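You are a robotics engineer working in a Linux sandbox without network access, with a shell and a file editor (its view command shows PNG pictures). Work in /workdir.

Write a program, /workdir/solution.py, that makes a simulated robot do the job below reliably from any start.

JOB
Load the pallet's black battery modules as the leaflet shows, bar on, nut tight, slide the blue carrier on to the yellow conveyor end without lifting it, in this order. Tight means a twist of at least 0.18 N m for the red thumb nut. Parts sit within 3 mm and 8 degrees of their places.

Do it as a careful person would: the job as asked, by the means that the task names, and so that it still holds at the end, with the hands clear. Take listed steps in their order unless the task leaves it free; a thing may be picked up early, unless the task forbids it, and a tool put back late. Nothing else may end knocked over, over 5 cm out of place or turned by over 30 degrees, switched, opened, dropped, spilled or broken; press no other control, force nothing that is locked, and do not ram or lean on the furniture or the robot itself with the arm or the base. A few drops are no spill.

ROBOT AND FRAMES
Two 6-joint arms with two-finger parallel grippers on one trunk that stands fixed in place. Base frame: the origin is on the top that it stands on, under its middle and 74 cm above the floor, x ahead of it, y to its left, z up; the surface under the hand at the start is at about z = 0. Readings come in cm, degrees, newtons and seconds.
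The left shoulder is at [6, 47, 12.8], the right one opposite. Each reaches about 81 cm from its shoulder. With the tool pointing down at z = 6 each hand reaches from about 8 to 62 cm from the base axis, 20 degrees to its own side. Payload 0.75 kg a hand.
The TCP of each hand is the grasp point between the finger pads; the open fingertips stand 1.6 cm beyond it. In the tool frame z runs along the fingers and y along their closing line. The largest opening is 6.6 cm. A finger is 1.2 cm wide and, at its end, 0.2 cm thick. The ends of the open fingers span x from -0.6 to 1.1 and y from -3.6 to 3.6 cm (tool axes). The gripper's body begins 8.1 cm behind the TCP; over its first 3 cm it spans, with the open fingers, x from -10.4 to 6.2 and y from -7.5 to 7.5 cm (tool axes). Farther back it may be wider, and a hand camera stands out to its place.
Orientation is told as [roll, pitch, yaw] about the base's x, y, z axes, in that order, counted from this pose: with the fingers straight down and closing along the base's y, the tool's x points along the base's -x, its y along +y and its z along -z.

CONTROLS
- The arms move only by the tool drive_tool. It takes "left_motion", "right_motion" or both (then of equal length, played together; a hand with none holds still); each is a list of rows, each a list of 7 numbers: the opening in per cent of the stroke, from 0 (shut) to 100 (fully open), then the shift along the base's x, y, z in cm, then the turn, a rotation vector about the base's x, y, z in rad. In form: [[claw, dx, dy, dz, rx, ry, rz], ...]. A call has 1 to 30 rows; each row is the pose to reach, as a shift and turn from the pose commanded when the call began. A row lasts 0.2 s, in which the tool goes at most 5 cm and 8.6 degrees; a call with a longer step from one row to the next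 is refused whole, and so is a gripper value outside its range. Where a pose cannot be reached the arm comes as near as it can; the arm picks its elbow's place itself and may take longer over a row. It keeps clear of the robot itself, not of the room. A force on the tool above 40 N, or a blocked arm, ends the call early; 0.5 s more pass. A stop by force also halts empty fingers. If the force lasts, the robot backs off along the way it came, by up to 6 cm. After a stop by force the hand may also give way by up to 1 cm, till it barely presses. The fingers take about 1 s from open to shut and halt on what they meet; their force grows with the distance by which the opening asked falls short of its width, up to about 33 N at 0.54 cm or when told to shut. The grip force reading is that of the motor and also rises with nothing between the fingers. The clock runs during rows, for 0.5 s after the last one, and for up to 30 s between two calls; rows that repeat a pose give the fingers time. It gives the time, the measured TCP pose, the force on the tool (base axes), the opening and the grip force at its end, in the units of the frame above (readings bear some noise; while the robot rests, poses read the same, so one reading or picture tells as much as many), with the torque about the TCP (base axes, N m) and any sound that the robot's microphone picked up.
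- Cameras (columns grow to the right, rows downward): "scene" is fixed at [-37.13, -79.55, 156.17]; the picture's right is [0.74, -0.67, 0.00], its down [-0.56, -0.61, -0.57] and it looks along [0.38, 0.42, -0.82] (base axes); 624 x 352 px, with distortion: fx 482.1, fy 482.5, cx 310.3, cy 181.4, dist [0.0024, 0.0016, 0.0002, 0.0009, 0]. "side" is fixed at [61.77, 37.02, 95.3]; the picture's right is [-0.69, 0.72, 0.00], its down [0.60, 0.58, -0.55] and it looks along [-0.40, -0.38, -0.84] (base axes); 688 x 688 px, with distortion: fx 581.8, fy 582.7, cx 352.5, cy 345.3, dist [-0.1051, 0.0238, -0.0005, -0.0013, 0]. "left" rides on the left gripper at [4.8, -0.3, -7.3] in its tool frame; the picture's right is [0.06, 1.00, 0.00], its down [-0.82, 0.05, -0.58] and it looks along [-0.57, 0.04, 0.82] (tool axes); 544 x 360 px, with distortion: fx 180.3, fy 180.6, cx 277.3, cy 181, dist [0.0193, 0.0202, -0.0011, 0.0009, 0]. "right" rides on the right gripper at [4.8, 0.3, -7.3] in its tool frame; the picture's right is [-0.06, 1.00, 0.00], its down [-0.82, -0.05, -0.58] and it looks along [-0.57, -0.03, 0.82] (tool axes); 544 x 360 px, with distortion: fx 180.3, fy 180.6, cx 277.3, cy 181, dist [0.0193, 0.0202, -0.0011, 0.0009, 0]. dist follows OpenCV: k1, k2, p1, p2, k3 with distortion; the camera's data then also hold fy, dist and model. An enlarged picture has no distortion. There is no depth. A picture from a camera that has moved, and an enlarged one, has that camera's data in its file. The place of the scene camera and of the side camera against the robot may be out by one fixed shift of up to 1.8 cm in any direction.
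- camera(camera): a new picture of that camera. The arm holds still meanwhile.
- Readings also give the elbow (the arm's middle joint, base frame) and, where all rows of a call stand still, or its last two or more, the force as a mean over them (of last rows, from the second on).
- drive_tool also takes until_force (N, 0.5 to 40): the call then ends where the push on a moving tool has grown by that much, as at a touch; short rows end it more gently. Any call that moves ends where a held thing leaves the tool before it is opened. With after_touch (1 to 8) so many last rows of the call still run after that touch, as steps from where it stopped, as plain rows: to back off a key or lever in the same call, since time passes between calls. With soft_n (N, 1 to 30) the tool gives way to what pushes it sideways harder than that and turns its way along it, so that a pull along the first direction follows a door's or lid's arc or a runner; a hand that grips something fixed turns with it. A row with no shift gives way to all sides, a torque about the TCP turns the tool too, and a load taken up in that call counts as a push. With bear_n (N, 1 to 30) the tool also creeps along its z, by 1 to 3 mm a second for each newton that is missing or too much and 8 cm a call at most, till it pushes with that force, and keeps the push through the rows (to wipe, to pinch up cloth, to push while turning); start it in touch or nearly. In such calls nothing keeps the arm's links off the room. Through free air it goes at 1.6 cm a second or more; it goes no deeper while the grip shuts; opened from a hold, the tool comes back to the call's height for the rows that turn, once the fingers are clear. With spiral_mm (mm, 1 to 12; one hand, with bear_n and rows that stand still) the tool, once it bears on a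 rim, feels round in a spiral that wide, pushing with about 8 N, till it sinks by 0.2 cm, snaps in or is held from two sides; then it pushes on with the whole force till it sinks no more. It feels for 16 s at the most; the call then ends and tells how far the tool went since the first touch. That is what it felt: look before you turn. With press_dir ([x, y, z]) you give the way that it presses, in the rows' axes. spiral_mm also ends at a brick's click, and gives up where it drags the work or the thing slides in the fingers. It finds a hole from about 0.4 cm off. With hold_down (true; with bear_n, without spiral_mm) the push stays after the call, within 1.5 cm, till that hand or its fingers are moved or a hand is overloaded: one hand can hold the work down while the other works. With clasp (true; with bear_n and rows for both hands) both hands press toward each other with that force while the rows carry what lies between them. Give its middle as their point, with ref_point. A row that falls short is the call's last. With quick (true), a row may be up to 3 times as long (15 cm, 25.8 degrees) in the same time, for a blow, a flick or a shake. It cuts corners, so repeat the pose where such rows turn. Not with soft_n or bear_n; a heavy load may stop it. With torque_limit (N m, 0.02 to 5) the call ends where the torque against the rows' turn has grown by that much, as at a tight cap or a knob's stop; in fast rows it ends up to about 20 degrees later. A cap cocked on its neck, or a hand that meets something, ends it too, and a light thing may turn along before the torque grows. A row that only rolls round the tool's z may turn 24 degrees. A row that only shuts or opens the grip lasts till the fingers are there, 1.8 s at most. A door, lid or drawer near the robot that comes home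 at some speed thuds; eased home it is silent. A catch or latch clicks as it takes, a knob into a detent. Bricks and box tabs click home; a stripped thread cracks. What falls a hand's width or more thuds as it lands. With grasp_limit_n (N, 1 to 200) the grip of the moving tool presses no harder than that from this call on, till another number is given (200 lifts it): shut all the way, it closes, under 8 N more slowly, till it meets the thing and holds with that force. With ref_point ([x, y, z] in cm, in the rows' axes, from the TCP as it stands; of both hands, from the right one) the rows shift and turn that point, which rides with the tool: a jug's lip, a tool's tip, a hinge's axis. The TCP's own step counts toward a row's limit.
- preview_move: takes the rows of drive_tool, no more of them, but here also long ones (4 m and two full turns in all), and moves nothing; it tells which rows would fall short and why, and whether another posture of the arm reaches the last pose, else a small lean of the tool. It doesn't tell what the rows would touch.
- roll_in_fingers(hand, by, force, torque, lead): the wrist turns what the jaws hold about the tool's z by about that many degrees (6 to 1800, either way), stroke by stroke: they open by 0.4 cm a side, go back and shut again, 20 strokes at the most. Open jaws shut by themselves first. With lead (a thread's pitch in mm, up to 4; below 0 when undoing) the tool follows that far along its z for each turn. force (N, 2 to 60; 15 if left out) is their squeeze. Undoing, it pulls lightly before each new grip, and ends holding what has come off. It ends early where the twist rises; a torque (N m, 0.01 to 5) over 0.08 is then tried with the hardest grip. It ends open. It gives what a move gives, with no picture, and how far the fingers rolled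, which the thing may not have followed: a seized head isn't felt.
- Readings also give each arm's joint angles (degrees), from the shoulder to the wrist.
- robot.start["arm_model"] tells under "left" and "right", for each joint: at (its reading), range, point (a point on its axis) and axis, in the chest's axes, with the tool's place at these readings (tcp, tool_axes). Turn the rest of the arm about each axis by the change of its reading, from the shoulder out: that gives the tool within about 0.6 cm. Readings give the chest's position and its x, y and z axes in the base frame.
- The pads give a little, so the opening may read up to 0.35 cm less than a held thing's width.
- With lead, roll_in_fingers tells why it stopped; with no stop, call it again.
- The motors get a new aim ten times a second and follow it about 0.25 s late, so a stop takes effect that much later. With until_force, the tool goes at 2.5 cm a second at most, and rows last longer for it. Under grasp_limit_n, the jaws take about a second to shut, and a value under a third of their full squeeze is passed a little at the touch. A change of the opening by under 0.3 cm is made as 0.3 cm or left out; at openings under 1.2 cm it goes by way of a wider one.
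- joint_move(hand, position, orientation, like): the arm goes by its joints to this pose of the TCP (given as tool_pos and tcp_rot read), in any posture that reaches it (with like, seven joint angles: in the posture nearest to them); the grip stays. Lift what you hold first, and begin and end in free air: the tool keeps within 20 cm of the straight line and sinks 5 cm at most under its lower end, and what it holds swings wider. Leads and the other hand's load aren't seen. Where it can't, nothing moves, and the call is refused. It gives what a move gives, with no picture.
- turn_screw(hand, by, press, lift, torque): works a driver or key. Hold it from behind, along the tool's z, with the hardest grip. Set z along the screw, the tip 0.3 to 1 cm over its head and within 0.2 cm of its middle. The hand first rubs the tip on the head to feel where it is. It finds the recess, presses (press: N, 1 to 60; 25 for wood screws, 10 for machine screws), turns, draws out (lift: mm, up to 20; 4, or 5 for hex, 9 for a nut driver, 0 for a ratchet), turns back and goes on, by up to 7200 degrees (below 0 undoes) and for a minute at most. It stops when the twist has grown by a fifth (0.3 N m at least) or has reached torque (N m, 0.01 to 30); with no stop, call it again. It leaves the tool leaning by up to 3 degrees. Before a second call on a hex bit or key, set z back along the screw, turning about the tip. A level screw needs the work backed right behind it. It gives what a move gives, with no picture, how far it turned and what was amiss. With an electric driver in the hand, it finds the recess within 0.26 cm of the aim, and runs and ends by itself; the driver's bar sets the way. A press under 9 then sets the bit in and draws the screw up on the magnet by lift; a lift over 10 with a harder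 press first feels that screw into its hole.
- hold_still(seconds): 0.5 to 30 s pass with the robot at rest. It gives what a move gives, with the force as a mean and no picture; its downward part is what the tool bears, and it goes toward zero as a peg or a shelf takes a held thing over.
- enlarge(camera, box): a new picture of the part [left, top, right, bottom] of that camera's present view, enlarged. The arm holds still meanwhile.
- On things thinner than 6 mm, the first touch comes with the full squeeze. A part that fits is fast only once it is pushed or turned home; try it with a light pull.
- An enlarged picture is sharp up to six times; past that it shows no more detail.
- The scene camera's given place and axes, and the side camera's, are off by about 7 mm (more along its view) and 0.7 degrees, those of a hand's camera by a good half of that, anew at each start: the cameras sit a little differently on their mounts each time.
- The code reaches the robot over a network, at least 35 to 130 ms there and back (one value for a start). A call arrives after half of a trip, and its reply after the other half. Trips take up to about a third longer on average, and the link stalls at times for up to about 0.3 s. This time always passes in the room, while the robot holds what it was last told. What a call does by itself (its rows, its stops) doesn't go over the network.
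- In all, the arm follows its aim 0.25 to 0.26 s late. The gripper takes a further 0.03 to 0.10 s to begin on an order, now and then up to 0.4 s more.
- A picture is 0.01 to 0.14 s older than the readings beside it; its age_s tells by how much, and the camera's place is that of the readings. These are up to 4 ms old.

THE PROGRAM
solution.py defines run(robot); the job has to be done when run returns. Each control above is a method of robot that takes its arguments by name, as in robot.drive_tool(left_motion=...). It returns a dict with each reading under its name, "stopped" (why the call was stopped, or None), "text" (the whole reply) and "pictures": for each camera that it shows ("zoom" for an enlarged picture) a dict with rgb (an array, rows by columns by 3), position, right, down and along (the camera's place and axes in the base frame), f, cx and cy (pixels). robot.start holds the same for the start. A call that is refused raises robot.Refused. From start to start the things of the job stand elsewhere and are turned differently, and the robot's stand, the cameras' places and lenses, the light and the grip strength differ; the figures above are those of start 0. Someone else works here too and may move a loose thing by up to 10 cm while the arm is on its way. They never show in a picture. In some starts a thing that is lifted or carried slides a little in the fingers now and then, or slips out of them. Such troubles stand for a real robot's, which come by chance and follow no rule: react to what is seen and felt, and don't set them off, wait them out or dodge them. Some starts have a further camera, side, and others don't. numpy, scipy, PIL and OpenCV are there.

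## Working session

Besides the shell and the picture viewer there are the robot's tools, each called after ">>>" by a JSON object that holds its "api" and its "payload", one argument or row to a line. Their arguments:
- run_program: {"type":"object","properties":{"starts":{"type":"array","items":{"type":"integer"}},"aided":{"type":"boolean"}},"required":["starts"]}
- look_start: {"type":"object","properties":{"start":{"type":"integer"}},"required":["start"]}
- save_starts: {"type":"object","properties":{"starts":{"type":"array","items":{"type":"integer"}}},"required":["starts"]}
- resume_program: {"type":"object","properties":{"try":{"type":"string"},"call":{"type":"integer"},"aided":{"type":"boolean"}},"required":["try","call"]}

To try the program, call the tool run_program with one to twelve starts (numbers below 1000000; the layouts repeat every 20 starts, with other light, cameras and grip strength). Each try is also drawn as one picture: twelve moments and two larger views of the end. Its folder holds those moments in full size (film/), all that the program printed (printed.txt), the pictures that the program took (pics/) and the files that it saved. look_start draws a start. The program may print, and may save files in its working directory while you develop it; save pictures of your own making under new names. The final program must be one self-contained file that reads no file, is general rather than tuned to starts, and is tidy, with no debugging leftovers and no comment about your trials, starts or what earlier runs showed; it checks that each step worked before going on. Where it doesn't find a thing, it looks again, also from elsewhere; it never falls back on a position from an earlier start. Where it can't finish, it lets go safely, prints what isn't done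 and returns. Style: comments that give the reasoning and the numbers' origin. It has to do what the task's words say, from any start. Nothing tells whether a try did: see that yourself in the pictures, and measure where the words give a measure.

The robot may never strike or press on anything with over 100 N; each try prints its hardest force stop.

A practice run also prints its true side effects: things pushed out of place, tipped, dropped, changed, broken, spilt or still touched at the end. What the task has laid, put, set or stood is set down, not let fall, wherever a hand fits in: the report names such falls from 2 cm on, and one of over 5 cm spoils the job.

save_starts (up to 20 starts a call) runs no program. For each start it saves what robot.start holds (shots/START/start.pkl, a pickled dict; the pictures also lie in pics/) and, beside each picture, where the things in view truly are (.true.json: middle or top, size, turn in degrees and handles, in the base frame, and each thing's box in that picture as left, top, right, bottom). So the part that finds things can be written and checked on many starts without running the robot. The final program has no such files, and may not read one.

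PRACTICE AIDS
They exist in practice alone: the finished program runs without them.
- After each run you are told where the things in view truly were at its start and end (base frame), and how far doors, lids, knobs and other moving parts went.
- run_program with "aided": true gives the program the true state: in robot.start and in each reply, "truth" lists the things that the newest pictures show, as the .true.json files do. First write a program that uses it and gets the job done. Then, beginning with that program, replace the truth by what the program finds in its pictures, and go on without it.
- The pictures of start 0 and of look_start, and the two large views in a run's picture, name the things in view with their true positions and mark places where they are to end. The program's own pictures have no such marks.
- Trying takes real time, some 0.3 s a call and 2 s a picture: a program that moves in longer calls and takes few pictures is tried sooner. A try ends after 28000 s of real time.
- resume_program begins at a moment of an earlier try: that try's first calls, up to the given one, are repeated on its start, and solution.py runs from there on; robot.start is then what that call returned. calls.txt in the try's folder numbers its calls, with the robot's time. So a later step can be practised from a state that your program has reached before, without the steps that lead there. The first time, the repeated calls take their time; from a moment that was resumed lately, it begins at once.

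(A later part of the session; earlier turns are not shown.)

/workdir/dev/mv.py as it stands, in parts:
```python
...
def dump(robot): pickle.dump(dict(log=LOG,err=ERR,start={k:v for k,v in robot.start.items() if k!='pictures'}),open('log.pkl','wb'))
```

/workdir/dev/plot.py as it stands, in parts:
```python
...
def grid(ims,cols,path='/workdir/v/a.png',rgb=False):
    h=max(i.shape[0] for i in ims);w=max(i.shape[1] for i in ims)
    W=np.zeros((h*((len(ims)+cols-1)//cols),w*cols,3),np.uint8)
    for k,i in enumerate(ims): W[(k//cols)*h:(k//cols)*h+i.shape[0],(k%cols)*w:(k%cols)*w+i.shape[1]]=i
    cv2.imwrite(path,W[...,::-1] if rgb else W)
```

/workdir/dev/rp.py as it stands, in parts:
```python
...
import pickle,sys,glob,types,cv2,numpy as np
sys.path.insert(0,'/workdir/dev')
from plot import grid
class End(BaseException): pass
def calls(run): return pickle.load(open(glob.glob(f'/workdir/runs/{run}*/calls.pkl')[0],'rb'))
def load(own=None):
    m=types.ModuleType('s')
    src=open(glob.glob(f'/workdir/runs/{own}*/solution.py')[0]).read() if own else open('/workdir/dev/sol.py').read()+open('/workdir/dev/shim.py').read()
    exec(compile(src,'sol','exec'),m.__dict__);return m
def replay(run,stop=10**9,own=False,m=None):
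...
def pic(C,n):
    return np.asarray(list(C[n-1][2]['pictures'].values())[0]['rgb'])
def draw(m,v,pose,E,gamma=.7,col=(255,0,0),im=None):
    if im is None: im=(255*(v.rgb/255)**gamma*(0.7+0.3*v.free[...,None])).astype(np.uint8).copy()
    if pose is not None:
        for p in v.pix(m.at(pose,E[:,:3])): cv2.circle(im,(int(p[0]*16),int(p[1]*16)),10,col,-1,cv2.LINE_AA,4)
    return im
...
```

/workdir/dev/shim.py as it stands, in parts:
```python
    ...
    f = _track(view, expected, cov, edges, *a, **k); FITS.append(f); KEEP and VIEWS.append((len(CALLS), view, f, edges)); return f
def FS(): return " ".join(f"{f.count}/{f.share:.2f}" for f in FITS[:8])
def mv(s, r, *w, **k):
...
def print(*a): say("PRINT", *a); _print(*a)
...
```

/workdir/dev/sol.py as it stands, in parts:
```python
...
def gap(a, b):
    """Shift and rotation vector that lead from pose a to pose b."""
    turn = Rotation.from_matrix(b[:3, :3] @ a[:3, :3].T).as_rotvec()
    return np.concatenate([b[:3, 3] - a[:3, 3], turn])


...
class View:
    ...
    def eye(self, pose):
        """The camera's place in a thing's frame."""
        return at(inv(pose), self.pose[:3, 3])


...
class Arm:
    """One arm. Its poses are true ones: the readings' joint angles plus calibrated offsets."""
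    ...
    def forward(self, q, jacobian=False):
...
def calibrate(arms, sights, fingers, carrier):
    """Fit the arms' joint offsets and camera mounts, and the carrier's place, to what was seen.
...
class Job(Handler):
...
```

```bash
cd /workdir; for s in 106 108; do echo == $s; grep "sight_" runs/028_start$s/log.txt | cut -c1-170; done; echo; grep -h sight_fingers runs/02[48]*/log.txt | cut -c1-120; sed -n '293,400p' runs/028_start108/log.txt | cut -c1-170
```

```text
== 106
[ 10] sight_carrier 545/0.91 436/0.74 422/0.88 264/0.54 [33.05  4.53  6.45] h-2.3 t2.4
[ 12] sight_carrier 382/0.92 125/0.30 107/0.27 128/0.30 [31.63  4.47  6.98] h-2.0 t0.4
[ 13] sight_fingers 78/0.93 [ 0.12 -0.02  0.46  0.    0.01  0.01]
[ 15] sight_carrier 466/0.73 144/0.23 137/0.21 114/0.19 [31.43  4.72  6.91] h-0.3 t0.1
[ 17] sight_carrier 442/0.94 120/0.25 100/0.24 109/0.24 [31.62  4.51  7.14] h-0.4 t0.3
[ 19] sight_carrier 477/0.96 138/0.29 92/0.19 131/0.26 [31.7   4.57  7.1 ] h-0.4 t0.2
[ 22] sight_carrier 547/0.91 438/0.72 159/0.26 143/0.24 [32.74  3.98  6.2 ] h2.3 t1.6
[ 23] sight_fingers 60/0.72 [ 0.59 -0.12 -0.41 -0.    0.01  0.03]
[ 25] sight_carrier 398/0.92 117/0.28 90/0.23 93/0.19 [32.64  5.42  7.15] h0.6 t0.4
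[ 27] sight_carrier 516/0.81 120/0.19 124/0.19 154/0.24 [32.69  5.53  7.17] h1.3 t0.4
[ 29] sight_carrier 416/0.95 88/0.21 103/0.21 78/0.20 [32.81  4.9   7.14] h1.0 t0.4
[ 31] sight_carrier 585/0.92 166/0.26 100/0.17 123/0.21 [32.29  4.89  6.99] h0.4 t0.1
== 108
[ 11] sight_carrier 539/0.90 429/0.83 417/0.76 153/0.25 [ 34.17 -14.33   6.95] h-1.2 t1.8
[ 13] sight_carrier 401/0.93 122/0.29 86/0.22 133/0.29 [ 32.4  -14.25   7.16] h-1.1 t0.7
[ 14] sight_fingers 62/0.74 [-0.37 -0.19 -0.33  0.    0.    0.02]
[ 16] sight_carrier 495/0.80 120/0.20 111/0.18 103/0.17 [ 32.2  -14.66   7.13] h0.5 t0.5
[ 18] sight_carrier 445/0.92 85/0.18 84/0.19 105/0.20 [ 31.66 -14.66   7.03] h1.6 t0.2
[ 20] sight_carrier 501/0.95 92/0.20 133/0.26 112/0.21 [ 31.62 -14.83   7.01] h0.9 t0.1
[ 23] sight_carrier 512/0.80 406/0.66 278/0.50 161/0.25 [ 33.5  -14.96   7.7 ] h0.1 t2.8
[ 24] sight_fingers 84/1.00 [ 0.29 -0.11 -0.5  -0.   -0.    0.  ]
[ 26] sight_carrier 450/0.88 136/0.26 124/0.24 108/0.21 [ 32.34 -15.55   7.07] h-0.5 t0.1
[ 28] sight_carrier 436/0.68 116/0.18 113/0.18 89/0.14 [ 32.54 -15.42   7.09] h-0.4 t0.2
[ 30] sight_carrier 510/0.90 131/0.22 118/0.21 103/0.18 [ 32.41 -15.33   7.03] h-0.3 t0.1
[ 32] sight_carrier 465/0.77 135/0.22 109/0.18 97/0.16 [ 32.32 -15.43   7.14] h-0.2 t0.1

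[ 14] sight_fingers 80/0.95 [-0.43 -0.15  0.16 -0.    0.   -0.  ]
[ 24] sight_fingers 79/0.94 [ 0.12 -0.02  0.08  0.    0.   -0.  ]
[ 14] sight_fingers 82/1.00 [ 0.    0.23 -0.94  0.    0.   -0.01]
[ 24] sight_fingers 84/1.00 [-0.14 -0.24  0.26  0.    0.    0.01]
[ 14] sight_fingers 79/0.94 [-0.17 -0.1   0.38 -0.    0.   -0.  ]
[ 24] sight_fingers 84/1.00 [-0.17 -0.07  0.4   0.01  0.01  0.01]
[ 14] sight_fingers 54/0.64 [ 0.22  0.15 -0.28 -0.01  0.    0.01]
[ 24] sight_fingers 40/0.48 None
[ 27] sight_fingers 45/0.54 None
[ 30] sight_fingers 84/1.00 [-0.52 -0.29  0.7   0.01  0.    0.01]
[ 14] sight_fingers 84/1.00 [ 0.46  0.03 -0.39 -0.    0.    0.01]
[ 24] sight_fingers 70/0.83 [0.07 0.12 0.16 0.   0.   0.01]
[ 14] sight_fingers 80/0.95 [-0.45 -0.02  0.3  -0.    0.   -0.01]
[ 24] sight_fingers 24/0.29 None
[ 27] sight_fingers 81/0.96 [ 0.58 -0.27  0.19  0.    0.    0.  ]
[ 13] sight_fingers 78/0.93 [ 0.12 -0.02  0.46  0.    0.01  0.01]
[ 23] sight_fingers 60/0.72 [ 0.59 -0.12 -0.41 -0.    0.01  0.03]
[ 14] sight_fingers 75/0.89 [-0.01  0.12  0.33  0.    0.   -0.01]
[ 24] sight_fingers 81/0.96 [-0.2   0.21 -0.15  0.    0.   -0.  ]
[ 14] sight_fingers 62/0.74 [-0.37 -0.19 -0.33  0.    0.    0.02]
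[ 24] sight_fingers 84/1.00 [ 0.29 -0.11 -0.5  -0.   -0.    0.  ]
[ 14] sight_fingers 54/0.64 [ 0.06  0.18 -0.41 -0.    0.   -0.  ]
[ 24] sight_fingers 63/0.75 [-0.08 -0.08 -0.01 -0.    0.   -0.02]
[ 13] sight_fingers 70/0.83 [-0.07  0.16  0.19 -0.    0.   -0.  ]
[ 23] sight_fingers 43/0.51 None
[ 26] sight_fingers 79/0.94 [-0.17 -0.26  0.65 -0.    0.01  0.01]
[ 13] sight_fingers 82/0.98 [-0.47  0.27  0.15  0.    0.   -0.  ]
[ 23] sight_fingers 81/0.96 [ 0.11  0.23 -0.11 -0.    0.01 -0.  ]
[ 14] sight_fingers 75/0.89 [-0.14  0.19  0.71  0.    0.01 -0.  ]
[ 24] sight_fingers 10/0.12 None
[ 27] sight_fingers 13/0.15 None
[ 30] sight_fingers 84/1.00 [-1.51  0.07  0.92  0.    0.   -0.  ]
[244] move r t=390 to [ 33.72 -31.    32.  ] h30.0 t15.0 err [ 0.06 -0.17 -0.06] 0.1deg F[2.7 2.4 1.8] w6.61
[246] move r t=393 to [ 47.5  -43.03  30.21] h-3.0 t0.0 err [ 0.2   0.13 -0.31] 0.4deg F[-5.4 -0.7 -3.5] w6.61
[247] note bar 55/0.31 66/0.37 66/0.37 66/0.37 66/0.37 50/0.35 52/0.33 47/0.34
        [ 48.05 -42.68   6.  ] h-3.0 t0.0
[248] move r t=398 to [ 48.06 -42.38   9.7 ] h87.0 t0.0 err [-0.18  0.   -0.32] 0.6deg F[ 1.1 -0.6  1.4] w5.92
[249] note bar 36/0.38 32/0.34 30/0.32 23/0.29 23/0.28 23/0.24 23/0.24 23/0.24
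        [ 48.38 -42.18   5.99] h-2.9 t0.0
[250] move r t=401 to [ 48.39 -41.88   6.19] h87.1 t0.0 err [-0.12  0.03  0.05] 0.5deg F[0.4 0.7 2.1] w5.92
[251] move r t=402 to [ 48.39 -41.88   6.19] h87.1 t0.0 err [0.11 0.13 0.03] 0.4deg F[-2.7  0.1  0.8] w5.92
[252] move r t=403 to [ 48.39 -41.88   6.19] h87.1 t0.0 err [ 0.04 -0.1  -0.15] 0.2deg F[3.2 1.5 0.2] w5.92
[253] grip r 4.1 -> 4.72 f23.7
[254] move r t=408 to [ 27.08 -15.32  19.34] h90.0 t0.1 err [ 0.15 -0.18 -0.2 ] 0.3deg F[-2.6 -4.2 -2.8] w4.72
[255] see_held bar 124/0.99 124/0.99 48/1.00 72/0.55 68/0.52 123/0.98 124/0.99 48/1.00 [ 27.53 -15.69  19.12] h-0.3 t0.2 inhand [ 0.22 -0.19 -0.  ] d[ 0.01 -0.24 -0.05] [
[256] see_stud 29/0.60 24/1.00 False [ 32.23 -16.03   7.05] h-0.1 t0.0
[257] move r t=410 to [ 26.84 -16.51  19.29] h90.2 t0.2 err [-0.22  0.3   0.  ] 0.5deg F[ 2.9  4.  -1.4] w4.72
[258] see_held bar 124/0.99 124/0.99 48/1.00 79/0.61 73/0.57 124/0.99 124/0.99 48/1.00 [ 26.93 -16.44  19.28] h-0.3 t0.4 inhand [ 0.22 -0.2  -0.  ] d[-0. -0. -0.] [-0. -0
[259] see_stud 29/0.60 20/0.69 False [ 32.23 -16.03   7.05] h-0.1 t0.0
[260] move r t=411 to [ 26.84 -13.81  19.29] h90.2 t0.2 err [-0.02 -0.02  0.18] 0.3deg F[-1.6 -3.4 -3.1] w4.72
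[261] see_held bar 125/1.00 125/1.00 48/1.00 63/0.47 61/0.46 125/1.00 125/1.00 48/1.00 [ 27.11 -14.04  19.44] h0.2 t0.2 inhand [ 0.22 -0.2  -0.01] d[ 0.  0. -0.] [ 0.1 -0
[262] see_stud 48/1.00 True [ 32.35 -15.34   7.05] h-0.1 t0.0
[263] move r t=414 to [ 32.16 -15.12  18.99] h90.2 t0.2 err [-0.21  0.04 -0.02] 0.2deg F[-2.9 -2.6 -3.4] w4.72
[264] move r t=415 to [ 32.16 -15.12  18.19] h90.2 t0.2 err [ 0.05 -0.03  0.  ] 0.3deg F[1.6 0.2 0.4] w4.72
[265] move r t=416 to [ 32.16 -15.12  14.73] h90.2 t0.2 err [-0.07  0.12  0.31] 0.4deg F[ 0.6  0.1 14.8] w4.72
[266] see_held bar 119/0.95 117/0.94 42/0.88 78/0.64 69/0.57 119/0.95 117/0.94 42/0.88 [ 32.41 -15.28  15.06] h0.1 t0.3 inhand [ 0.26 -0.19 -0.05] d[ 0.04  0.   -0.04] [-
[267] move r t=418 to [ 32.22 -15.02  15.01] h90.3 t0.6 err [-0.13  0.03  0.02] 0.1deg F[-1.8 -3.3  3.5] w4.72
[268] grip r 5.9 -> 5.84 f0.1
[269] move r t=421 to [ 31.95 -14.91  17.83] h90.6 t0.5 err [-0.08 -0.02 -0.24] 0.5deg F[ 0.1  0.2 -2.1] w5.92
[270] move r t=424 to [ 36.92 -38.72  32.  ] h15.0 t15.0 err [-0.09  0.03 -0.08] 0.3deg F[ 0.8 -0.5 -2.2] w5.92
[272] move r t=427 to [ 46.91 -59.91  30.21] h45.0 t0.0 err [-0.07  0.08 -0.22] 0.5deg F[-5.5  1.4 -3.2] w6.61
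[273] note nut 39/0.54 35/0.49 32/0.44 19/0.26 32/0.44 27/0.38 30/0.42 23/0.32
        [ 47.13 -58.72   6.38] h0.0 t0.0
[274] move r t=430 to [ 47.13 -58.72  10.08] h40.0 t0.0 err [-0.1   0.13 -0.35] 0.4deg F[0.3 0.2 1.2] w3.81
[275] note nut 14/0.19 15/0.21 15/0.21 13/0.18 13/0.18 72/1.00 72/1.00 14/0.19
        [ 47.51 -58.91   6.48] h-0.0 t0.0
[276] move r t=431 to [ 47.51 -58.91   7.08] h40.0 t0.0 err [-0.07 -0.09  0.29] 0.3deg F[-0.2  1.3  8.8] w3.74
[277] move r t=432 to [ 47.51 -58.91   7.08] h40.0 t0.0 err [ 0.01 -0.07  0.27] 0.3deg F[-3.6  0.  15.9] w3.74
[278] grip r 2.1 -> 2.83 f19.9
[279] move r t=438 to [ 33.75 -14.25  20.56] h40.1 t0.2 err [-0.08  0.04 -0.32] 0.7deg F[-2.7 -4.7 -1.9] w2.83
[280] see_held nut 65/0.90 65/0.90 8/0.11 65/0.90 65/0.90 [ 33.91 -14.3   19.36] h-0.3 t1.4 inhand [-0.11 -0.18  0.87] d[-0.08 -0.25  0.  ] [-0.2  0.9 -0. ] 
[281] see_stud 48/1.00 True [ 32.42 -15.36   7.05] h-0.1 t0.0
[282] move r t=440 to [ 32.21 -15.3   19.56] h40.1 t0.8 err [ 0.04 -0.06 -0.14] 0.2deg F[3.7 3.9 1.7] w2.83
[283] move r t=441 to [ 32.21 -15.3   19.21] h40.1 t0.8 err [ 0.   -0.02  0.1 ] 0.1deg F[3.2 2.6 0.8] w2.83
[284] move r t=442 to [ 32.21 -15.3   17.76] h40.1 t0.8 err [-0.03  0.04  0.36] 0.3deg F[-1.9 -1.9 14.4] w2.83
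[285] see_held nut 72/1.00 72/1.00 11/0.17 72/1.00 72/1.00 [ 32.46 -15.31  17.21] h0.1 t0.2 inhand [-0.12 -0.18  0.87] d[-0.01  0.    0.  ] [ 0.1  0.3 -0. ] 
[286] roll 138 t=445 wrist 150 F[-5.8 -7.7 12.5] T0.04 w2.83
[287] move r t=446 to [ 32.01 -15.56  17.97] h-97.3 t0.5 err [-0.01  0.03 -0.03] 0.3deg F[-0.1 -0.9 13. ] w2.83
[288] grip r 3.9 -> 3.81 f0.1
[289] move r t=449 to [ 32.01 -15.54  18.97] h-97.5 t0.5 err [ 0.01  0.07 -0.23] 0.1deg F[ 0.   0.5 -2.2] w3.81
[290] roll -299 t=453 wrist -150 F[1.5 2.9 0.2] T-0.04 w3.81
[291] see_nut 62/0.86 61/0.85 12/0.18 7/0.10 [ 31.78 -15.23  17.24] h0.1 t0.0
[292] move r t=454 to [ 31.78 -15.23  17.84] h-158.5 t0.0 err [-0.12 -0.36 -0.3 ] 0.2deg F[1.8 2.9 0.1] w3.81
[293] move r t=455 to [ 31.78 -15.23  17.84] h-158.5 t0.0 err [-0.17 -0.2  -0.28] 0.5deg F[-1.8 -4.4 -1.1] w3.81
[294] move r t=456 to [ 31.78 -15.23  17.84] h-158.5 t0.0 err [-0.03 -0.01  0.03] 0.2deg F[-2.3 -3.  -0.2] w3.81
[295] grip r 2.1 -> 2.83 f19.2
[296] move r t=458 to [ 31.98 -15.4   17.52] h-158.8 t0.3 err [-0.01  0.01  0.23] 0.7deg F[ 2.1  0.  14.8] w2.83
[297] roll 299 t=462 wrist 150 F[-0.8 -3.6  6.1] T0.05 w2.8
[298] move r t=463 to [ 32.01 -15.43  17.63] h-97.7 t0.4 err [ 0.    0.   -0.01] 0.3deg F[-0.5  0.3 15.4] w2.8
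[299] grip r 3.9 -> 3.81 f0.1
[300] move r t=465 to [ 32.1  -15.47  18.38] h-98.1 t0.4 err [ 0.13 -0.1  -0.24] 0.2deg F[ 0.2  1.5 -2.6] w3.81
[301] roll -299 t=469 wrist -150 F[2.6 3.  1.1] T-0.01 w3.81
[302] see_nut 63/0.88 63/0.88 13/0.22 63/0.88 63/0.88 [ 31.76 -15.22  17.12] h0.1 t0.0
[303] move r t=470 to [ 31.76 -15.22  17.72] h-159.2 t0.0 err [-0.07 -0.3  -0.33] 0.4deg F[4.6 4.6 2.9] w3.81
[304] move r t=471 to [ 31.76 -15.22  17.72] h-159.2 t0.0 err [-0.25 -0.14 -0.32] 0.5deg F[-2.  -3.7  0.1] w3.81
[305] move r t=472 to [ 31.76 -15.22  17.72] h-159.2 t0.0 err [-0.05  0.06 -0.06] 0.2deg F[-2.3 -3.3 -1.2] w3.81
[306] grip r 2.1 -> 2.83 f19.7
[307] move r t=475 to [ 31.84 -15.43  17.29] h-159.5 t0.7 err [0.01 0.   0.21] 0.4deg F[ 0.8 -2.  14.6] w2.83
[308] roll 298 t=478 wrist 150 F[ 1.3 -2.9  9.3] T0.13 w2.83
[309] move r t=479 to [ 32.03 -15.5   17.38] h-97.5 t0.2 err [ 0.01 -0.01 -0.01] 0.2deg F[-1.3 -0.3 13. ] w2.83
[310] grip r 3.9 -> 3.78 f0.1
[311] move r t=482 to [ 32.32 -15.57  18.38] h-98.1 t0.4 err [-0.01  0.01 -0.48] 0.1deg F[ 0.9  1.1 -2. ] w3.81
[312] roll -299 t=485 wrist -150 F[2.1 2.3 0.9] T-0.01 w3.81
[313] see_nut 64/0.89 63/0.88 11/0.19 64/0.89 63/0.88 [ 31.77 -15.38  17.01] h0.1 t0.0
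[314] move r t=486 to [ 31.77 -15.38  17.61] h-159.2 t0.0 err [-0.07 -0.23 -0.2 ] 0.2deg F[4.3 3.9 3.1] w3.81
[315] move r t=487 to [ 31.77 -15.38  17.61] h-159.2 t0.0 err [-0.16 -0.15 -0.21] 0.3deg F[-1.8 -3.7 -0.1] w3.81
[316] move r t=488 to [ 31.77 -15.38  17.61] h-159.2 t0.0 err [-0.14  0.08 -0.1 ] 0.4deg F[-2.3 -3.6 -1.2] w3.81
[317] move r t=489 to [ 31.77 -15.38  17.61] h-159.2 t0.0 err [-0.    0.08 -0.11] 0.2deg F[2.6 3.7 0.4] w3.81
[318] grip r 2.1 -> 2.9 f20.8
[319] move r t=492 to [ 31.84 -15.45  17.39] h-159.4 t0.3 err [0.  0.  0.1] 0.3deg F[4.  4.1 3.8] w2.9
[320] roll 299 t=496 wrist 150 F[2.  1.1 0.1] T0.02 w2.9
[321] move r t=497 to [ 31.85 -15.59  17.4 ] h-97.7 t0.2 err [-0.    0.   -0.01] 0.2deg F[1.3 2.8 3.5] w2.9
[322] grip r 3.9 -> 3.85 f0.0
[323] move r t=499 to [ 31.78 -15.57  18.37] h-97.6 t0.3 err [ 0.08  0.04 -0.26] 0.2deg F[ 0.6  0.6 -2.8] w3.88
[324] roll -299 t=503 wrist -150 F[ 1.4  1.2 -0.1] T-0.03 w3.88
[325] see_nut 64/0.89 63/0.88 12/0.19 31/0.43 63/0.88 [ 31.59 -15.23  16.91] h0.1 t0.0
[326] move r t=504 to [ 31.59 -15.23  17.51] h-159.3 t0.0 err [-0.2  -0.37 -0.12] 0.7deg F[3.8 3.3 4.1] w3.88
[327] move r t=505 to [ 31.59 -15.23  17.51] h-159.3 t0.0 err [-0.25 -0.26 -0.14] 0.5deg F[-3.5 -4.  -1.3] w3.88
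[328] move r t=506 to [ 31.59 -15.23  17.51] h-159.3 t0.0 err [-0.03  0.13  0.07] 0.2deg F[-2.1 -3.8 -1.9] w3.88
[329] move r t=507 to [ 31.59 -15.23  17.51] h-159.3 t0.0 err [ 0.01  0.06 -0.08] 0.4deg F[3.7 4.1 0.5] w3.88
[330] grip r 2.1 -> 2.87 f23.7
[331] move r t=510 to [ 31.77 -15.4   17.33] h-159.7 t0.5 err [-0.01  0.    0.09] 0.2deg F[ 1.1  0.  -0.4] w2.87
[332] roll 298 t=514 wrist 150 F[ 1.2 -2.7  0.1] T0.14 w2.87
[333] move r t=515 to [ 31.84 -15.47  17.4 ] h-97.4 t0.1 err [-0.01 -0.01 -0.02] 0.4deg F[1.8 2.1 5.9] w2.87
[334] grip r 3.9 -> 3.85 f0.0
[335] move r t=518 to [ 32.03 -15.56  18.4 ] h-97.6 t0.8 err [-0.   -0.03 -0.36] 0.1deg F[ 0.3 -0.5 -2.9] w3.88
[336] roll -299 t=521 wrist -150 F[2.8 3.4 0.7] T0.03 w3.88
[337] see_nut 72/1.00 72/1.00 14/0.23 72/1.00 72/1.00 [ 31.6  -15.22  16.79] h0.1 t0.0
[338] move r t=522 to [ 31.6  -15.22  17.39] h-159.2 t0.0 err [-0.11 -0.28 -0.01] 0.5deg F[ 2.8 -1.1 16.2] w3.81
[339] move r t=523 to [ 31.6  -15.22  17.39] h-159.2 t0.0 err [-0.14 -0.27 -0.  ] 0.3deg F[-2. -6. 10.] w3.81
[340] move r t=524 to [ 31.6  -15.22  17.39] h-159.2 t0.0 err [-0.13 -0.23  0.01] 0.6deg F[ -5.9 -10.8  10.8] w3.74
[341] move r t=525 to [ 31.6  -15.22  17.39] h-159.2 t0.0 err [-0.06  0.17 -0.02] 0.4deg F[-4.4 -6.8 11.7] w3.95
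[342] grip r 2.1 -> 2.83 f24.0
[343] move r t=528 to [ 31.9  -15.34  17.27] h-159.3 t0.1 err [ 0.  -0.   0.1] 0.2deg F[-0.1 -7.2 21.2] w2.83
[344] STOPPED drive_tool stopped in row 3 (right hand): the torque grew by the amount asked; the commanded pose is now the measured one
[344] roll 299 t=529 wrist -143 F[ 0.2 -0.2  2.9] T0.0 w2.8
[345] roll 5 t=530 wrist -138 F[-0.2  0.5  6.1] T0.07 w2.8
[346] roll 5 t=531 wrist -133 F[-0.9 -0.2  5. ] T0.03 w2.8
[347] roll 5 t=532 wrist -128 F[-0.4 -0.6  4.7] T0.05 w2.8
[348] roll 5 t=533 wrist -123 F[ 0.  -1.4 -4.2] T0.07 w2.8
```

```bash
cd /workdir; sed -n '400,690p' runs/028_start108/log.txt | grep -v "move r\|grip r" | sed 's/F\[.*\] T/T/' | awk '/roll 5 /{printf "%s ", $7; next}{print ""; print}' | cut -c1-150 | grep -v '^$' | head -90; grep -h "T[0-9.-]* w" runs/028_start108/log.txt | head -0
```

```text
T0.07 T0.04 T0.1 T0.1 T0.07 T0.14 T0.08 T0.12 T0.12 T0.1 
[361] roll -67 t=548 wrist -150 T-0.04 w3.81
[362] see_nut 72/1.00 72/1.00 13/0.19 72/1.00 72/1.00 [ 31.6  -15.26  16.8 ] h0.1 t0.0
[367] STOPPED drive_tool stopped in row 7 (right hand): the torque grew by the amount asked; the commanded pose is now the measured one
[367] roll 300 t=555 wrist -40 T-0.07 w2.83
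T0.03 T0.11 T0.13 T0.14 T0.16 T0.11 T0.13 T0.17 T0.15 T0.11 T0.18 T0.16 T0.16 
[384] roll -172 t=574 wrist -150 T0.01 w3.85
[385] see_nut 70/0.97 70/0.97 13/0.18 70/0.97 70/0.97 [ 31.6  -15.52  16.74] h0.1 t0.0
[389] STOPPED drive_tool stopped in row 5 (right hand): the torque grew by the amount asked; the commanded pose is now the measured one
[389] roll 301 t=580 wrist -85 T-0.03 w2.87
T0.1 T0.11 T0.1 T0.1 T0.08 T0.12 T0.13 T0.11 T0.15 T0.13 T0.14 T0.06 T0.11 
[406] roll -129 t=599 wrist -150 T0.0 w3.88
[407] see_nut 69/0.96 69/0.96 13/0.18 69/0.96 69/0.96 [ 31.63 -15.63  16.71] h0.1 t0.0
[411] STOPPED drive_tool stopped in row 3 (right hand): the torque grew by the amount asked; the commanded pose is now the measured one
[411] roll 301 t=604 wrist -145 T-0.03 w2.83
T0.08 T0.05 T0.01 T0.09 T0.04 T0.02 T0.06 T0.0 T0.05 T0.03 T0.1 T0.1 T0.14 
[428] roll -69 t=622 wrist -150 T0.01 w3.81
[429] see_nut 68/0.94 68/0.94 12/0.17 68/0.94 68/0.94 [ 31.59 -15.83  16.7 ] h0.1 t0.0
[434] STOPPED drive_tool stopped in row 3 (right hand): the torque grew by the amount asked; the commanded pose is now the measured one
[434] roll 301 t=628 wrist -147 T-0.02 w2.83
T0.03 T0.05 T0.01 T0.02 T0.04 T0.05 T0.03 T0.07 T0.09 T0.11 T0.08 T0.11 T0.12 
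[451] roll -64 t=646 wrist -150 T0.02 w3.81
[452] see_nut 69/0.96 69/0.96 13/0.18 69/0.96 69/0.96 [ 31.61 -15.64  16.67] h0.1 t0.0
[459] STOPPED drive_tool stopped in row 3 (right hand): the torque grew by the amount asked; the commanded pose is now the measured one
[459] roll 300 t=654 wrist -148 T-0.03 w2.83
T0.05 T0.04 T0.03 T0.05 T0.12 T0.14 T0.13 T0.16 T0.14 T0.14 T0.13 T0.11 T0.14 
[476] roll -65 t=672 wrist -150 T0.01 w3.81
[477] see_nut 67/0.93 67/0.93 19/0.26 67/0.93 67/0.93 [ 31.65 -15.52  16.69] h0.1 t0.0
[484] STOPPED drive_tool stopped in row 3 (right hand): the torque grew by the amount asked; the commanded pose is now the measured one
[484] roll 301 t=680 wrist -147 T-0.01 w2.83
T0.02 T0.03 T0.03 T0.06 T0.09 T0.15 T0.18 T0.18 T0.2 T0.15 T0.27 T0.22 T0.19 
[501] roll -65 t=698 wrist -150 T0.03 w3.81
[502] see_nut 68/0.94 68/0.94 14/0.19 68/0.94 68/0.94 [ 31.63 -15.46  16.64] h0.1 t0.0
[508] STOPPED drive_tool stopped in row 3 (right hand): the torque grew by the amount asked; the commanded pose is now the measured one
[508] roll 300 t=705 wrist -146 T-0.01 w2.83
T0.04 T0.06 T0.06 T0.07 T0.06 T0.11 T0.08 T0.09 T0.13 T0.12 T0.12 T0.11 T0.17 
[525] roll -67 t=723 wrist -150 T-0.03 w3.81
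[526] see_nut 68/0.94 68/0.94 13/0.18 68/0.94 68/0.94 [ 31.61 -15.4   16.6 ] h0.1 t0.0
[533] STOPPED drive_tool stopped in row 3 (right hand): the torque grew by the amount asked; the commanded pose is now the measured one
[533] roll 300 t=731 wrist -150 T-0.05 w2.83
T0.08 T0.03 T0.04 T0.05 T0.06 T0.05 T0.07 T0.08 T0.07 T0.08 T0.06 T0.06 T0.1 
[550] roll -64 t=749 wrist -150 T0.01 w3.85
[551] see_nut 68/0.94 68/0.94 13/0.18 68/0.94 68/0.94 [ 31.62 -15.46  16.62] h0.1 t0.0
[558] STOPPED drive_tool stopped in row 3 (right hand): the torque grew by the amount asked; the commanded pose is now the measured one
[558] roll 301 t=757 wrist -150 T-0.04 w2.83
T0.04 T0.05 T0.13 T0.1 T0.1 T0.14 T0.14 T0.13 T0.17 T0.16 T0.11 T0.14 T0.16 
[575] roll -64 t=775 wrist -150 T-0.01 w3.81
[576] see_nut 67/0.93 67/0.93 17/0.24 67/0.93 67/0.93 [ 31.61 -15.44  16.58] h0.1 t0.0
[581] STOPPED drive_tool stopped in row 4 (right hand): the torque grew by the amount asked; the commanded pose is now the measured one
[581] roll 300 t=782 wrist -141 T-0.06 w2.83
T0.06 T0.09 T0.03 T0.09 T0.13 T0.12 T0.06 T0.07 T0.1 T0.09 T0.08 T0.12 T0.09 
[598] roll -72 t=801 wrist -150 T0.0 w3.85
[599] see_nut 67/0.93 67/0.93 16/0.22 67/0.93 67/0.93 [ 31.61 -15.52  16.54] h0.1 t0.0
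[604] STOPPED drive_tool stopped in row 3 (right hand): the torque grew by the amount asked; the commanded pose is now the measured one
[604] roll 300 t=806 wrist -148 T-0.1 w2.9
T0.12 T0.15 T0.19 T0.15 T0.16 T0.14 T0.22 T0.19 T0.33 T0.36 
[618] see_nut 68/0.94 67/0.93 17/0.24 10/0.14 [ 31.84 -15.11  16.56] h0.1 t0.0
[618] PRINT The nut is down on the bar, and tight with 0.30 N m.
[621] roll 101 t=824 wrist 0 T0.0 w3.81
[623] renew_command r unsure False slack [-0.12 -0.51  0.45  0.12 -0.2   0.16]
[625] find_end  [ 32.36 -48.91   7.05] h-0.1 t0.0
```

```bash
cd /workdir; cat > dev/calx.py <<'E'
import sys,os; sys.path.insert(0,'/workdir/dev')
from rp import *
out={}
if os.path.exists('dev/calx.pkl'): out=pickle.load(open('dev/calx.pkl','rb'))
for d in sorted(glob.glob('runs/02[48]_*')+glob.glob('runs/01[46]_*')+glob.glob('runs/03*')):
    run=d.split('/')[1]
    if run in out or not os.path.exists(d+'/calls.pkl'): continue
    m=load(run); rec={}
    cal=m.calibrate
    def c(arms,sights,fingers,carrier):
        rec['sights']=[(s[0].side,)+tuple(s[1:]) for s in sights]; rec['fingers']={a.side:v for a,v in fingers.items()}; rec['carrier']=carrier
        return cal(arms,sights,fingers,carrier)
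    m.calibrate=c
    def stop(s): raise End
    m.Job.load_modules=stop
    try: replay(run,m=m)
    except Exception as e: print(run,'err',repr(e)); continue
    if 'sights' not in rec: continue
    st=calls(run)[0]
    rec['start']={k:v for k,v in st.items() if k not in('pictures','truth','text')}
    rec['start']['pictures']={n:{k:(v if k!='rgb' else np.asarray(v).shape) for k,v in p.items()} for n,p in st['pictures'].items()}
    out[run]=rec; print(run,len(rec['sights']),list(rec['fingers']),flush=True)
pickle.dump(out,open('dev/calx.pkl','wb'))
E
ls runs/028_start108; timeout 560 python3 dev/calx.py 2>&1 | grep -v Calibrated | tail -40
```

```text
calls.pkl
calls.txt
film
film.png
log.txt
pics
printed.txt
solution.py
014_start40 10 ['right', 'left']
014_start42 10 ['right', 'left']
014_start44 10 ['right', 'left']
014_start45 10 ['right', 'left']
014_start46 10 ['left', 'right']
014_start48 10 ['right', 'left']
014_start50 10 ['left', 'right']
014_start57 10 ['right', 'left']
016_start57 10 ['right', 'left']
016_start63 10 ['right', 'left']
016_start71 10 ['left', 'right']
016_start72 10 ['right', 'left']
016_start75 10 ['right', 'left']
016_start76 10 ['right', 'left']
016_start79 10 ['right', 'left']
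024_start100 10 ['right', 'left']
024_start101 10 ['right', 'left']
024_start102 10 ['right', 'left']
024_start103 10 ['right', 'left']
024_start104 10 ['right', 'left']
024_start105 10 ['right', 'left']
028_start106 10 ['left', 'right']
028_start107 10 ['right', 'left']
028_start108 10 ['right', 'left']
028_start109 10 ['right', 'left']
028_start110 10 ['left', 'right']
028_start111 10 ['left', 'right']
028_start112 10 ['right', 'left']
```

```bash
cd /workdir; cat > dev/caly.py <<'E'
import sys; sys.path.insert(0,'/workdir/dev')
from rp import *
m=load(); globals().update({k:v for k,v in vars(m).items() if not k.startswith('_') and k not in('print','run')})
D=pickle.load(open('dev/calx.pkl','rb'))
class R: pass
def setup(rec):
    r=R(); st=dict(rec['start']); st['pictures']={n:dict(p,rgb=np.zeros(p['rgb'])) for n,p in st['pictures'].items()}; r.start=st
    A={s:Arm(r,s) for s in('left','right')}
    return A,[(A[s[0]],)+s[1:] for s in rec['sights']],{A[k]:v for k,v in rec['fingers'].items()}
if __name__=='__main__':
  for run,rec in D.items():
    A,S,F=setup(rec)
    place,mis=calibrate(list(A.values()),S,F,rec['carrier'])
    print(run,f'{mis:.1f}',end=' ')
    for a in A.values():
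        g=gap(np.eye(4),a.mount@F[a]); print(a.side[0],'fing',g[:3],np.degrees(g[3:]).round(1),end=' ')
    print()
    if mis>1.25:
        for a,q,seen,w in S:
            g=gap(place,a.forward(q+a.offset)@a.mount@seen); print('      ',a.side[0],g[:3],np.degrees(g[3:]),np.degrees(q).round(0))
E
python3 dev/caly.py
```

```text
014_start40 0.8 l fing [0.02 0.05 0.01] [ 0.1 -0.   0. ] r fing [0.02 0.04 0.01] [-0.1  0.4 -0.1] 
014_start42 0.8 l fing [-0.09 -0.01 -0.  ] [0.3 0.1 0. ] r fing [0.07 0.1  0.02] [-0.1  0.4  0. ] 
014_start44 0.7 l fing [-0.06  0.01  0.01] [0.  0.2 0.1] r fing [ 0.06 -0.01  0.01] [-0.2  0.2  0. ] 
014_start45 1.1 l fing [ 0.06 -0.02  0.01] [-0.   0.4  0.1] r fing [-0.03  0.07  0.  ] [-0.2  0.3 -0.1] 
014_start46 0.9 l fing [0.06 0.15 0.02] [ 0.1 -0.1  0. ] r fing [ 0.06 -0.05  0.  ] [-0.4  0.1  0. ] 
014_start48 0.7 l fing [-0.05 -0.02  0.01] [0.  0.  0.1] r fing [0.03 0.04 0.02] [-0.2  0.2  0. ] 
014_start50 0.8 l fing [ 0.11 -0.01  0.02] [ 0.3 -0.2  0. ] r fing [ 0.03 -0.09  0.01] [-0.4 -0.3 -0. ] 
014_start57 1.4 l fing [ 0.03  0.3  -0.02] [-0.2 -0.1  0.1] r fing [ 0.01 -0.03  0.02] [-0.1  0.2  0. ] 
       r [ 0.    0.01 -0.04] [ 0.04 -0.09 -0.01] [ 53. -11.  92.  -0.  88.  -0.]
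       r [-0.03 -0.03 -0.  ] [ 0.01 -0.17  0.01] [ 60.   3.  90.  -6.  81. -27.]
       r [ 0.   -0.05  0.03] [-0.    0.   -0.01] [ 50. -47. 132.   1.  68.   2.]
       r [0.01 0.   0.01] [0.03 0.18 0.02] [37. -6. 99.  9. 71. 14.]
       r [ 0.    0.03 -0.01] [-0.04 -0.02  0.03] [49. 11. 77.  1. 93. -8.]
       l [-0.01 -0.   -0.01] [-0.03 -0.22 -0.08] [ 66.  31.  33.  -0. 105.   0.]
       l [-0.11  0.   -0.06] [ 0.08 -0.42  0.04] [ 74.  40.  32.  -4.  99. -35.]
       l [0.08 0.01 0.01] [-0.09 -0.03  0.07] [67.  5. 90.  2. 58. -1.]
       l [-0.   -0.07  0.07] [-0.11 -0.02 -0.06] [59. 41. 32.  9. 90. 19.]
       l [ 0.02  0.06 -0.03] [ 0.08 -0.34  0.04] [ 66.  36.  40.   3. 105. -11.]
016_start57 1.3 l fing [ 0.02  0.31 -0.02] [-0.2 -0.   0.1] r fing [ 0.01 -0.03  0.01] [-0.1  0.1  0. ] 
       r [ 0.    0.   -0.05] [ 0.03 -0.09 -0.02] [ 53. -11.  92.  -0.  88.  -0.]
       r [-0.02 -0.02 -0.  ] [-0.01 -0.19  0.02] [ 60.   4.  90.  -6.  81. -27.]
       r [ 0.   -0.04  0.03] [ 0.02 -0.01  0.01] [ 50. -46. 132.   1.  68.   2.]
       r [0.02 0.   0.02] [ 0.02  0.19 -0.  ] [36. -6. 99.  9. 71. 14.]
       r [ 0.    0.02 -0.01] [-0.05 -0.04  0.04] [49. 11. 78.  1. 93. -8.]
       l [-0.   -0.01 -0.01] [-0.02 -0.19 -0.07] [ 66.  32.  32.  -0. 105.   0.]
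       l [-0.09  0.01 -0.07] [ 0.1  -0.47  0.04] [ 74.  41.  32.  -4.  99. -35.]
       l [0.08 0.01 0.01] [-0.09 -0.03  0.07] [67.  4. 90.  2. 58. -1.]
       l [-0.01 -0.05  0.06] [-0.12 -0.01 -0.07] [59. 40. 32.  9. 89. 19.]
       l [ 0.01  0.07 -0.01] [ 0.11 -0.35  0.04] [ 66.  36.  40.   3. 105. -11.]
016_start63 0.9 l fing [-0.   -0.01  0.01] [0.  0.7 0.1] r fing [ 0.01 -0.04  0.01] [ 0.   0.5 -0.1] 
016_start71 0.6 l fing [ 0.03 -0.09  0.02] [ 0.3 -0.   0.1] r fing [0.02 0.06 0.02] [-0.3 -0.1  0.1] 
016_start72 0.7 l fing [0.05 0.06 0.  ] [ 0.4  0.1 -0. ] r fing [ 0.03 -0.02  0.  ] [-0.1  0.2 -0.1] 
016_start75 0.8 l fing [-0.02 -0.01  0.03] [ 0.  -0.1  0.1] r fing [ 0.01 -0.04  0.02] [-0.1 -0.3 -0.1] 
016_start76 0.6 l fing [-0.02 -0.03  0.01] [-0.1  0.2 -0.1] r fing [0.11 0.01 0.01] [-0.2  0.1 -0. ] 
016_start79 0.9 l fing [-0.05  0.02  0.  ] [ 0.2 -0.4  0.1] r fing [ 0.09 -0.06 -0.01] [ 0.4  0.  -0.1] 
024_start100 0.7 l fing [-0.08  0.02 -0.  ] [ 0.4  0.4 -0. ] r fing [0.08 0.1  0.02] [-0.2  0.2 -0. ] 
024_start101 0.7 l fing [0.01 0.08 0.01] [ 0.2 -0.   0.1] r fing [0.06 0.01 0.01] [-0.3 -0.2 -0.1] 
024_start102 0.9 l fing [0.   0.05 0.  ] [0.  0.1 0.1] r fing [-0.    0.02  0.01] [-0.   0.3 -0.1] 
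024_start103 1.0 l fing [-0.01 -0.12  0.02] [0.1 0.2 0.2] r fing [-0.02  0.16  0.04] [-0.4  0.3  0.1] 
024_start104 0.7 l fing [-0.04  0.    0.02] [-0.1  0.1  0.1] r fing [0.06 0.01 0.01] [-0.2  0.2  0.1] 
024_start105 1.1 l fing [0.05 0.01 0.01] [0.2 0.4 0.1] r fing [-0.09  0.02  0.01] [ 0.1  0.3 -0.1] 
028_start106 1.5 l fing [0.04 0.11 0.01] [ 0.2 -0.2  0.1] r fing [ 0.06  0.13 -0.06] [-0.   0.2  0.4] 
       l [-0.06 -0.01  0.  ] [ 0.06  0.03 -0.04] [58. 11. 65.  0. 93. -0.]
       l [-0.    0.   -0.07] [ 0.22 -0.06  0.04] [ 69.  19.  68.  -9.  85. -31.]
       l [-0.    0.08  0.01] [ 0.05 -0.09 -0.02] [ 59. -30. 122.  -2.  59.  -3.]
       l [ 0.03 -0.02  0.03] [-0.03 -0.22  0.09] [49. 10. 81.  6. 71. 13.]
       l [ 0.01 -0.01  0.02] [ 0.08 -0.11  0.01] [ 59.  30.  49.  -2. 100. -12.]
       r [ 0.02 -0.04 -0.05] [0.1  0.09 0.03] [ 64.  30.  35.   0. 103.   0.]
       r [-0.02  0.14  0.07] [ 0.02 -0.16 -0.11] [ 71.  41.  31.  -7. 100. -37.]
       r [ 0.07  0.11 -0.25] [ 0.13 -0.05  0.06] [ 63. -11. 107.  -0.  57.  -2.]
       r [ 0.02 -0.02  0.03] [0.15 0.1  0.11] [55. 31. 48.  6. 83. 16.]
       r [-0.06 -0.03 -0.03] [ 0.07 -0.03 -0.03] [ 63.  44.  26.  -1. 112. -13.]
028_start107 0.9 l fing [-0.01 -0.01  0.01] [ 0.   0.2 -0.1] r fing [0.06 0.03 0.02] [-0.2  0.4 -0.1] 
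028_start108 1.4 l fing [ 0.07 -0.07  0.03] [0.4 0.1 0.1] r fing [-0.    0.15 -0.08] [-0.2 -0.2  0.2] 
       r [-0.05 -0.05 -0.05] [-0.03  0.14 -0.01] [48. -6. 87.  0. 88.  0.]
       r [0.03 0.17 0.04] [ 0.09  0.01 -0.16] [ 62.   3.  89.  -8.  78. -28.]
       r [ 0.07  0.21 -0.03] [ 0.07 -0.13  0.01] [ 51. -47. 132.  -0.  65.  -0.]
       r [ 0.01 -0.02 -0.01] [0.02 0.06 0.16] [ 38.  -5. 100.   7.  66.  13.]
       r [-0.04 -0.03  0.  ] [ 0.09  0.08 -0.  ] [51. 11. 79. -1. 88. -9.]
       l [ 0.01  0.01 -0.  ] [0.03 0.11 0.03] [ 67.  33.  31.   0. 105.   0.]
       l [ 0.   -0.02  0.  ] [0.06 0.01 0.02] [ 75.  43.  26.  -9. 102. -34.]
       l [-0.01  0.01 -0.  ] [ 0.03  0.01 -0.03] [68.  5. 88. -3. 59.  1.]
       l [ 0.    0.02 -0.02] [0.   0.02 0.  ] [61. 43. 26.  4. 92. 20.]
       l [-0.02 -0.04  0.06] [0.   0.1  0.01] [ 68.  37.  38.  -3. 106. -10.]
028_start109 1.4 l fing [ 0.01 -0.21 -0.09] [ 0.2  0.9 -0.3] r fing [-0.07  0.09  0.04] [ 0.1 -0.5 -0.1] 
       r [-0.    0.05  0.04] [-0.01  0.04 -0.01] [66.  9. 68.  0. 91.  0.]
       r [ 0.03  0.01 -0.01] [ 0.07 -0.08  0.05] [ 75.  22.  60.  -4.  88. -30.]
       r [-0.01 -0.11  0.05] [0.02 0.09 0.04] [ 64. -27. 119.   2.  58.  -0.]
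       r [-0.02 -0.02 -0.02] [-0.06  0.19 -0.01] [55. 12. 77.  9. 71. 17.]
       r [-0.01  0.   -0.02] [-0.13  0.05 -0.02] [ 65.  35.  39.   2. 104.  -8.]
       l [ 0.01  0.07 -0.05] [-0.14  0.04 -0.01] [65. 15. 59.  0. 94. -0.]
       l [-0.04 -0.09 -0.01] [-0.07 -0.44  0.12] [ 74.  25.  60.  -4.  87. -31.]
       l [ 0.1  -0.14 -0.1 ] [-0.2  -0.02 -0.04] [ 65. -25. 119.   3.  57.  -0.]
       l [0.01 0.02 0.01] [-0.32  0.1  -0.12] [55. 15. 74. 10. 73. 17.]
       l [-0.03  0.04 -0.  ] [-0.08 -0.15 -0.  ] [ 64.  41.  31.   3. 108.  -9.]
028_start110 0.9 l fing [ 0.02 -0.04  0.01] [ 0.2 -0.6 -0. ] r fing [ 0.13 -0.    0.01] [-0.4 -0.4  0.1] 
028_start111 0.7 l fing [0.12 0.03 0.03] [0.1 0.2 0. ] r fing [-0.05 -0.01 -0.  ] [-0.1  0.2 -0. ] 
028_start112 0.8 l fing [0.02 0.07 0.  ] [ 0.3 -0.3 -0. ] r fing [0.01 0.05 0.01] [-0.2 -0.2 -0.1] 
```

```bash
cd /workdir; cat > dev/q10.py <<'E'
import sys; sys.path.insert(0,'/workdir/dev')
from rp import *
ims=[]
for a in sys.argv[1:]:
    run,n=a.split(':'); n=int(n)
    m=replay(run,own=True,stop=n+1)
    _,v,f,E=[x for x in m.VIEWS if x[0]==n][-1]
    im=draw(m,v,f.pose,E); cv2.putText(im,a+f' {f.share:.2f}',(5,20),0,.6,(255,255,0),2); ims.append(im)
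grid(ims,2,rgb=True)
E
python3 dev/q10.py 028_start106:23 028_start108:14 028_start109:24 028_start109:14 028_start112:24 028_start112:30
```

```text
(no output)
```

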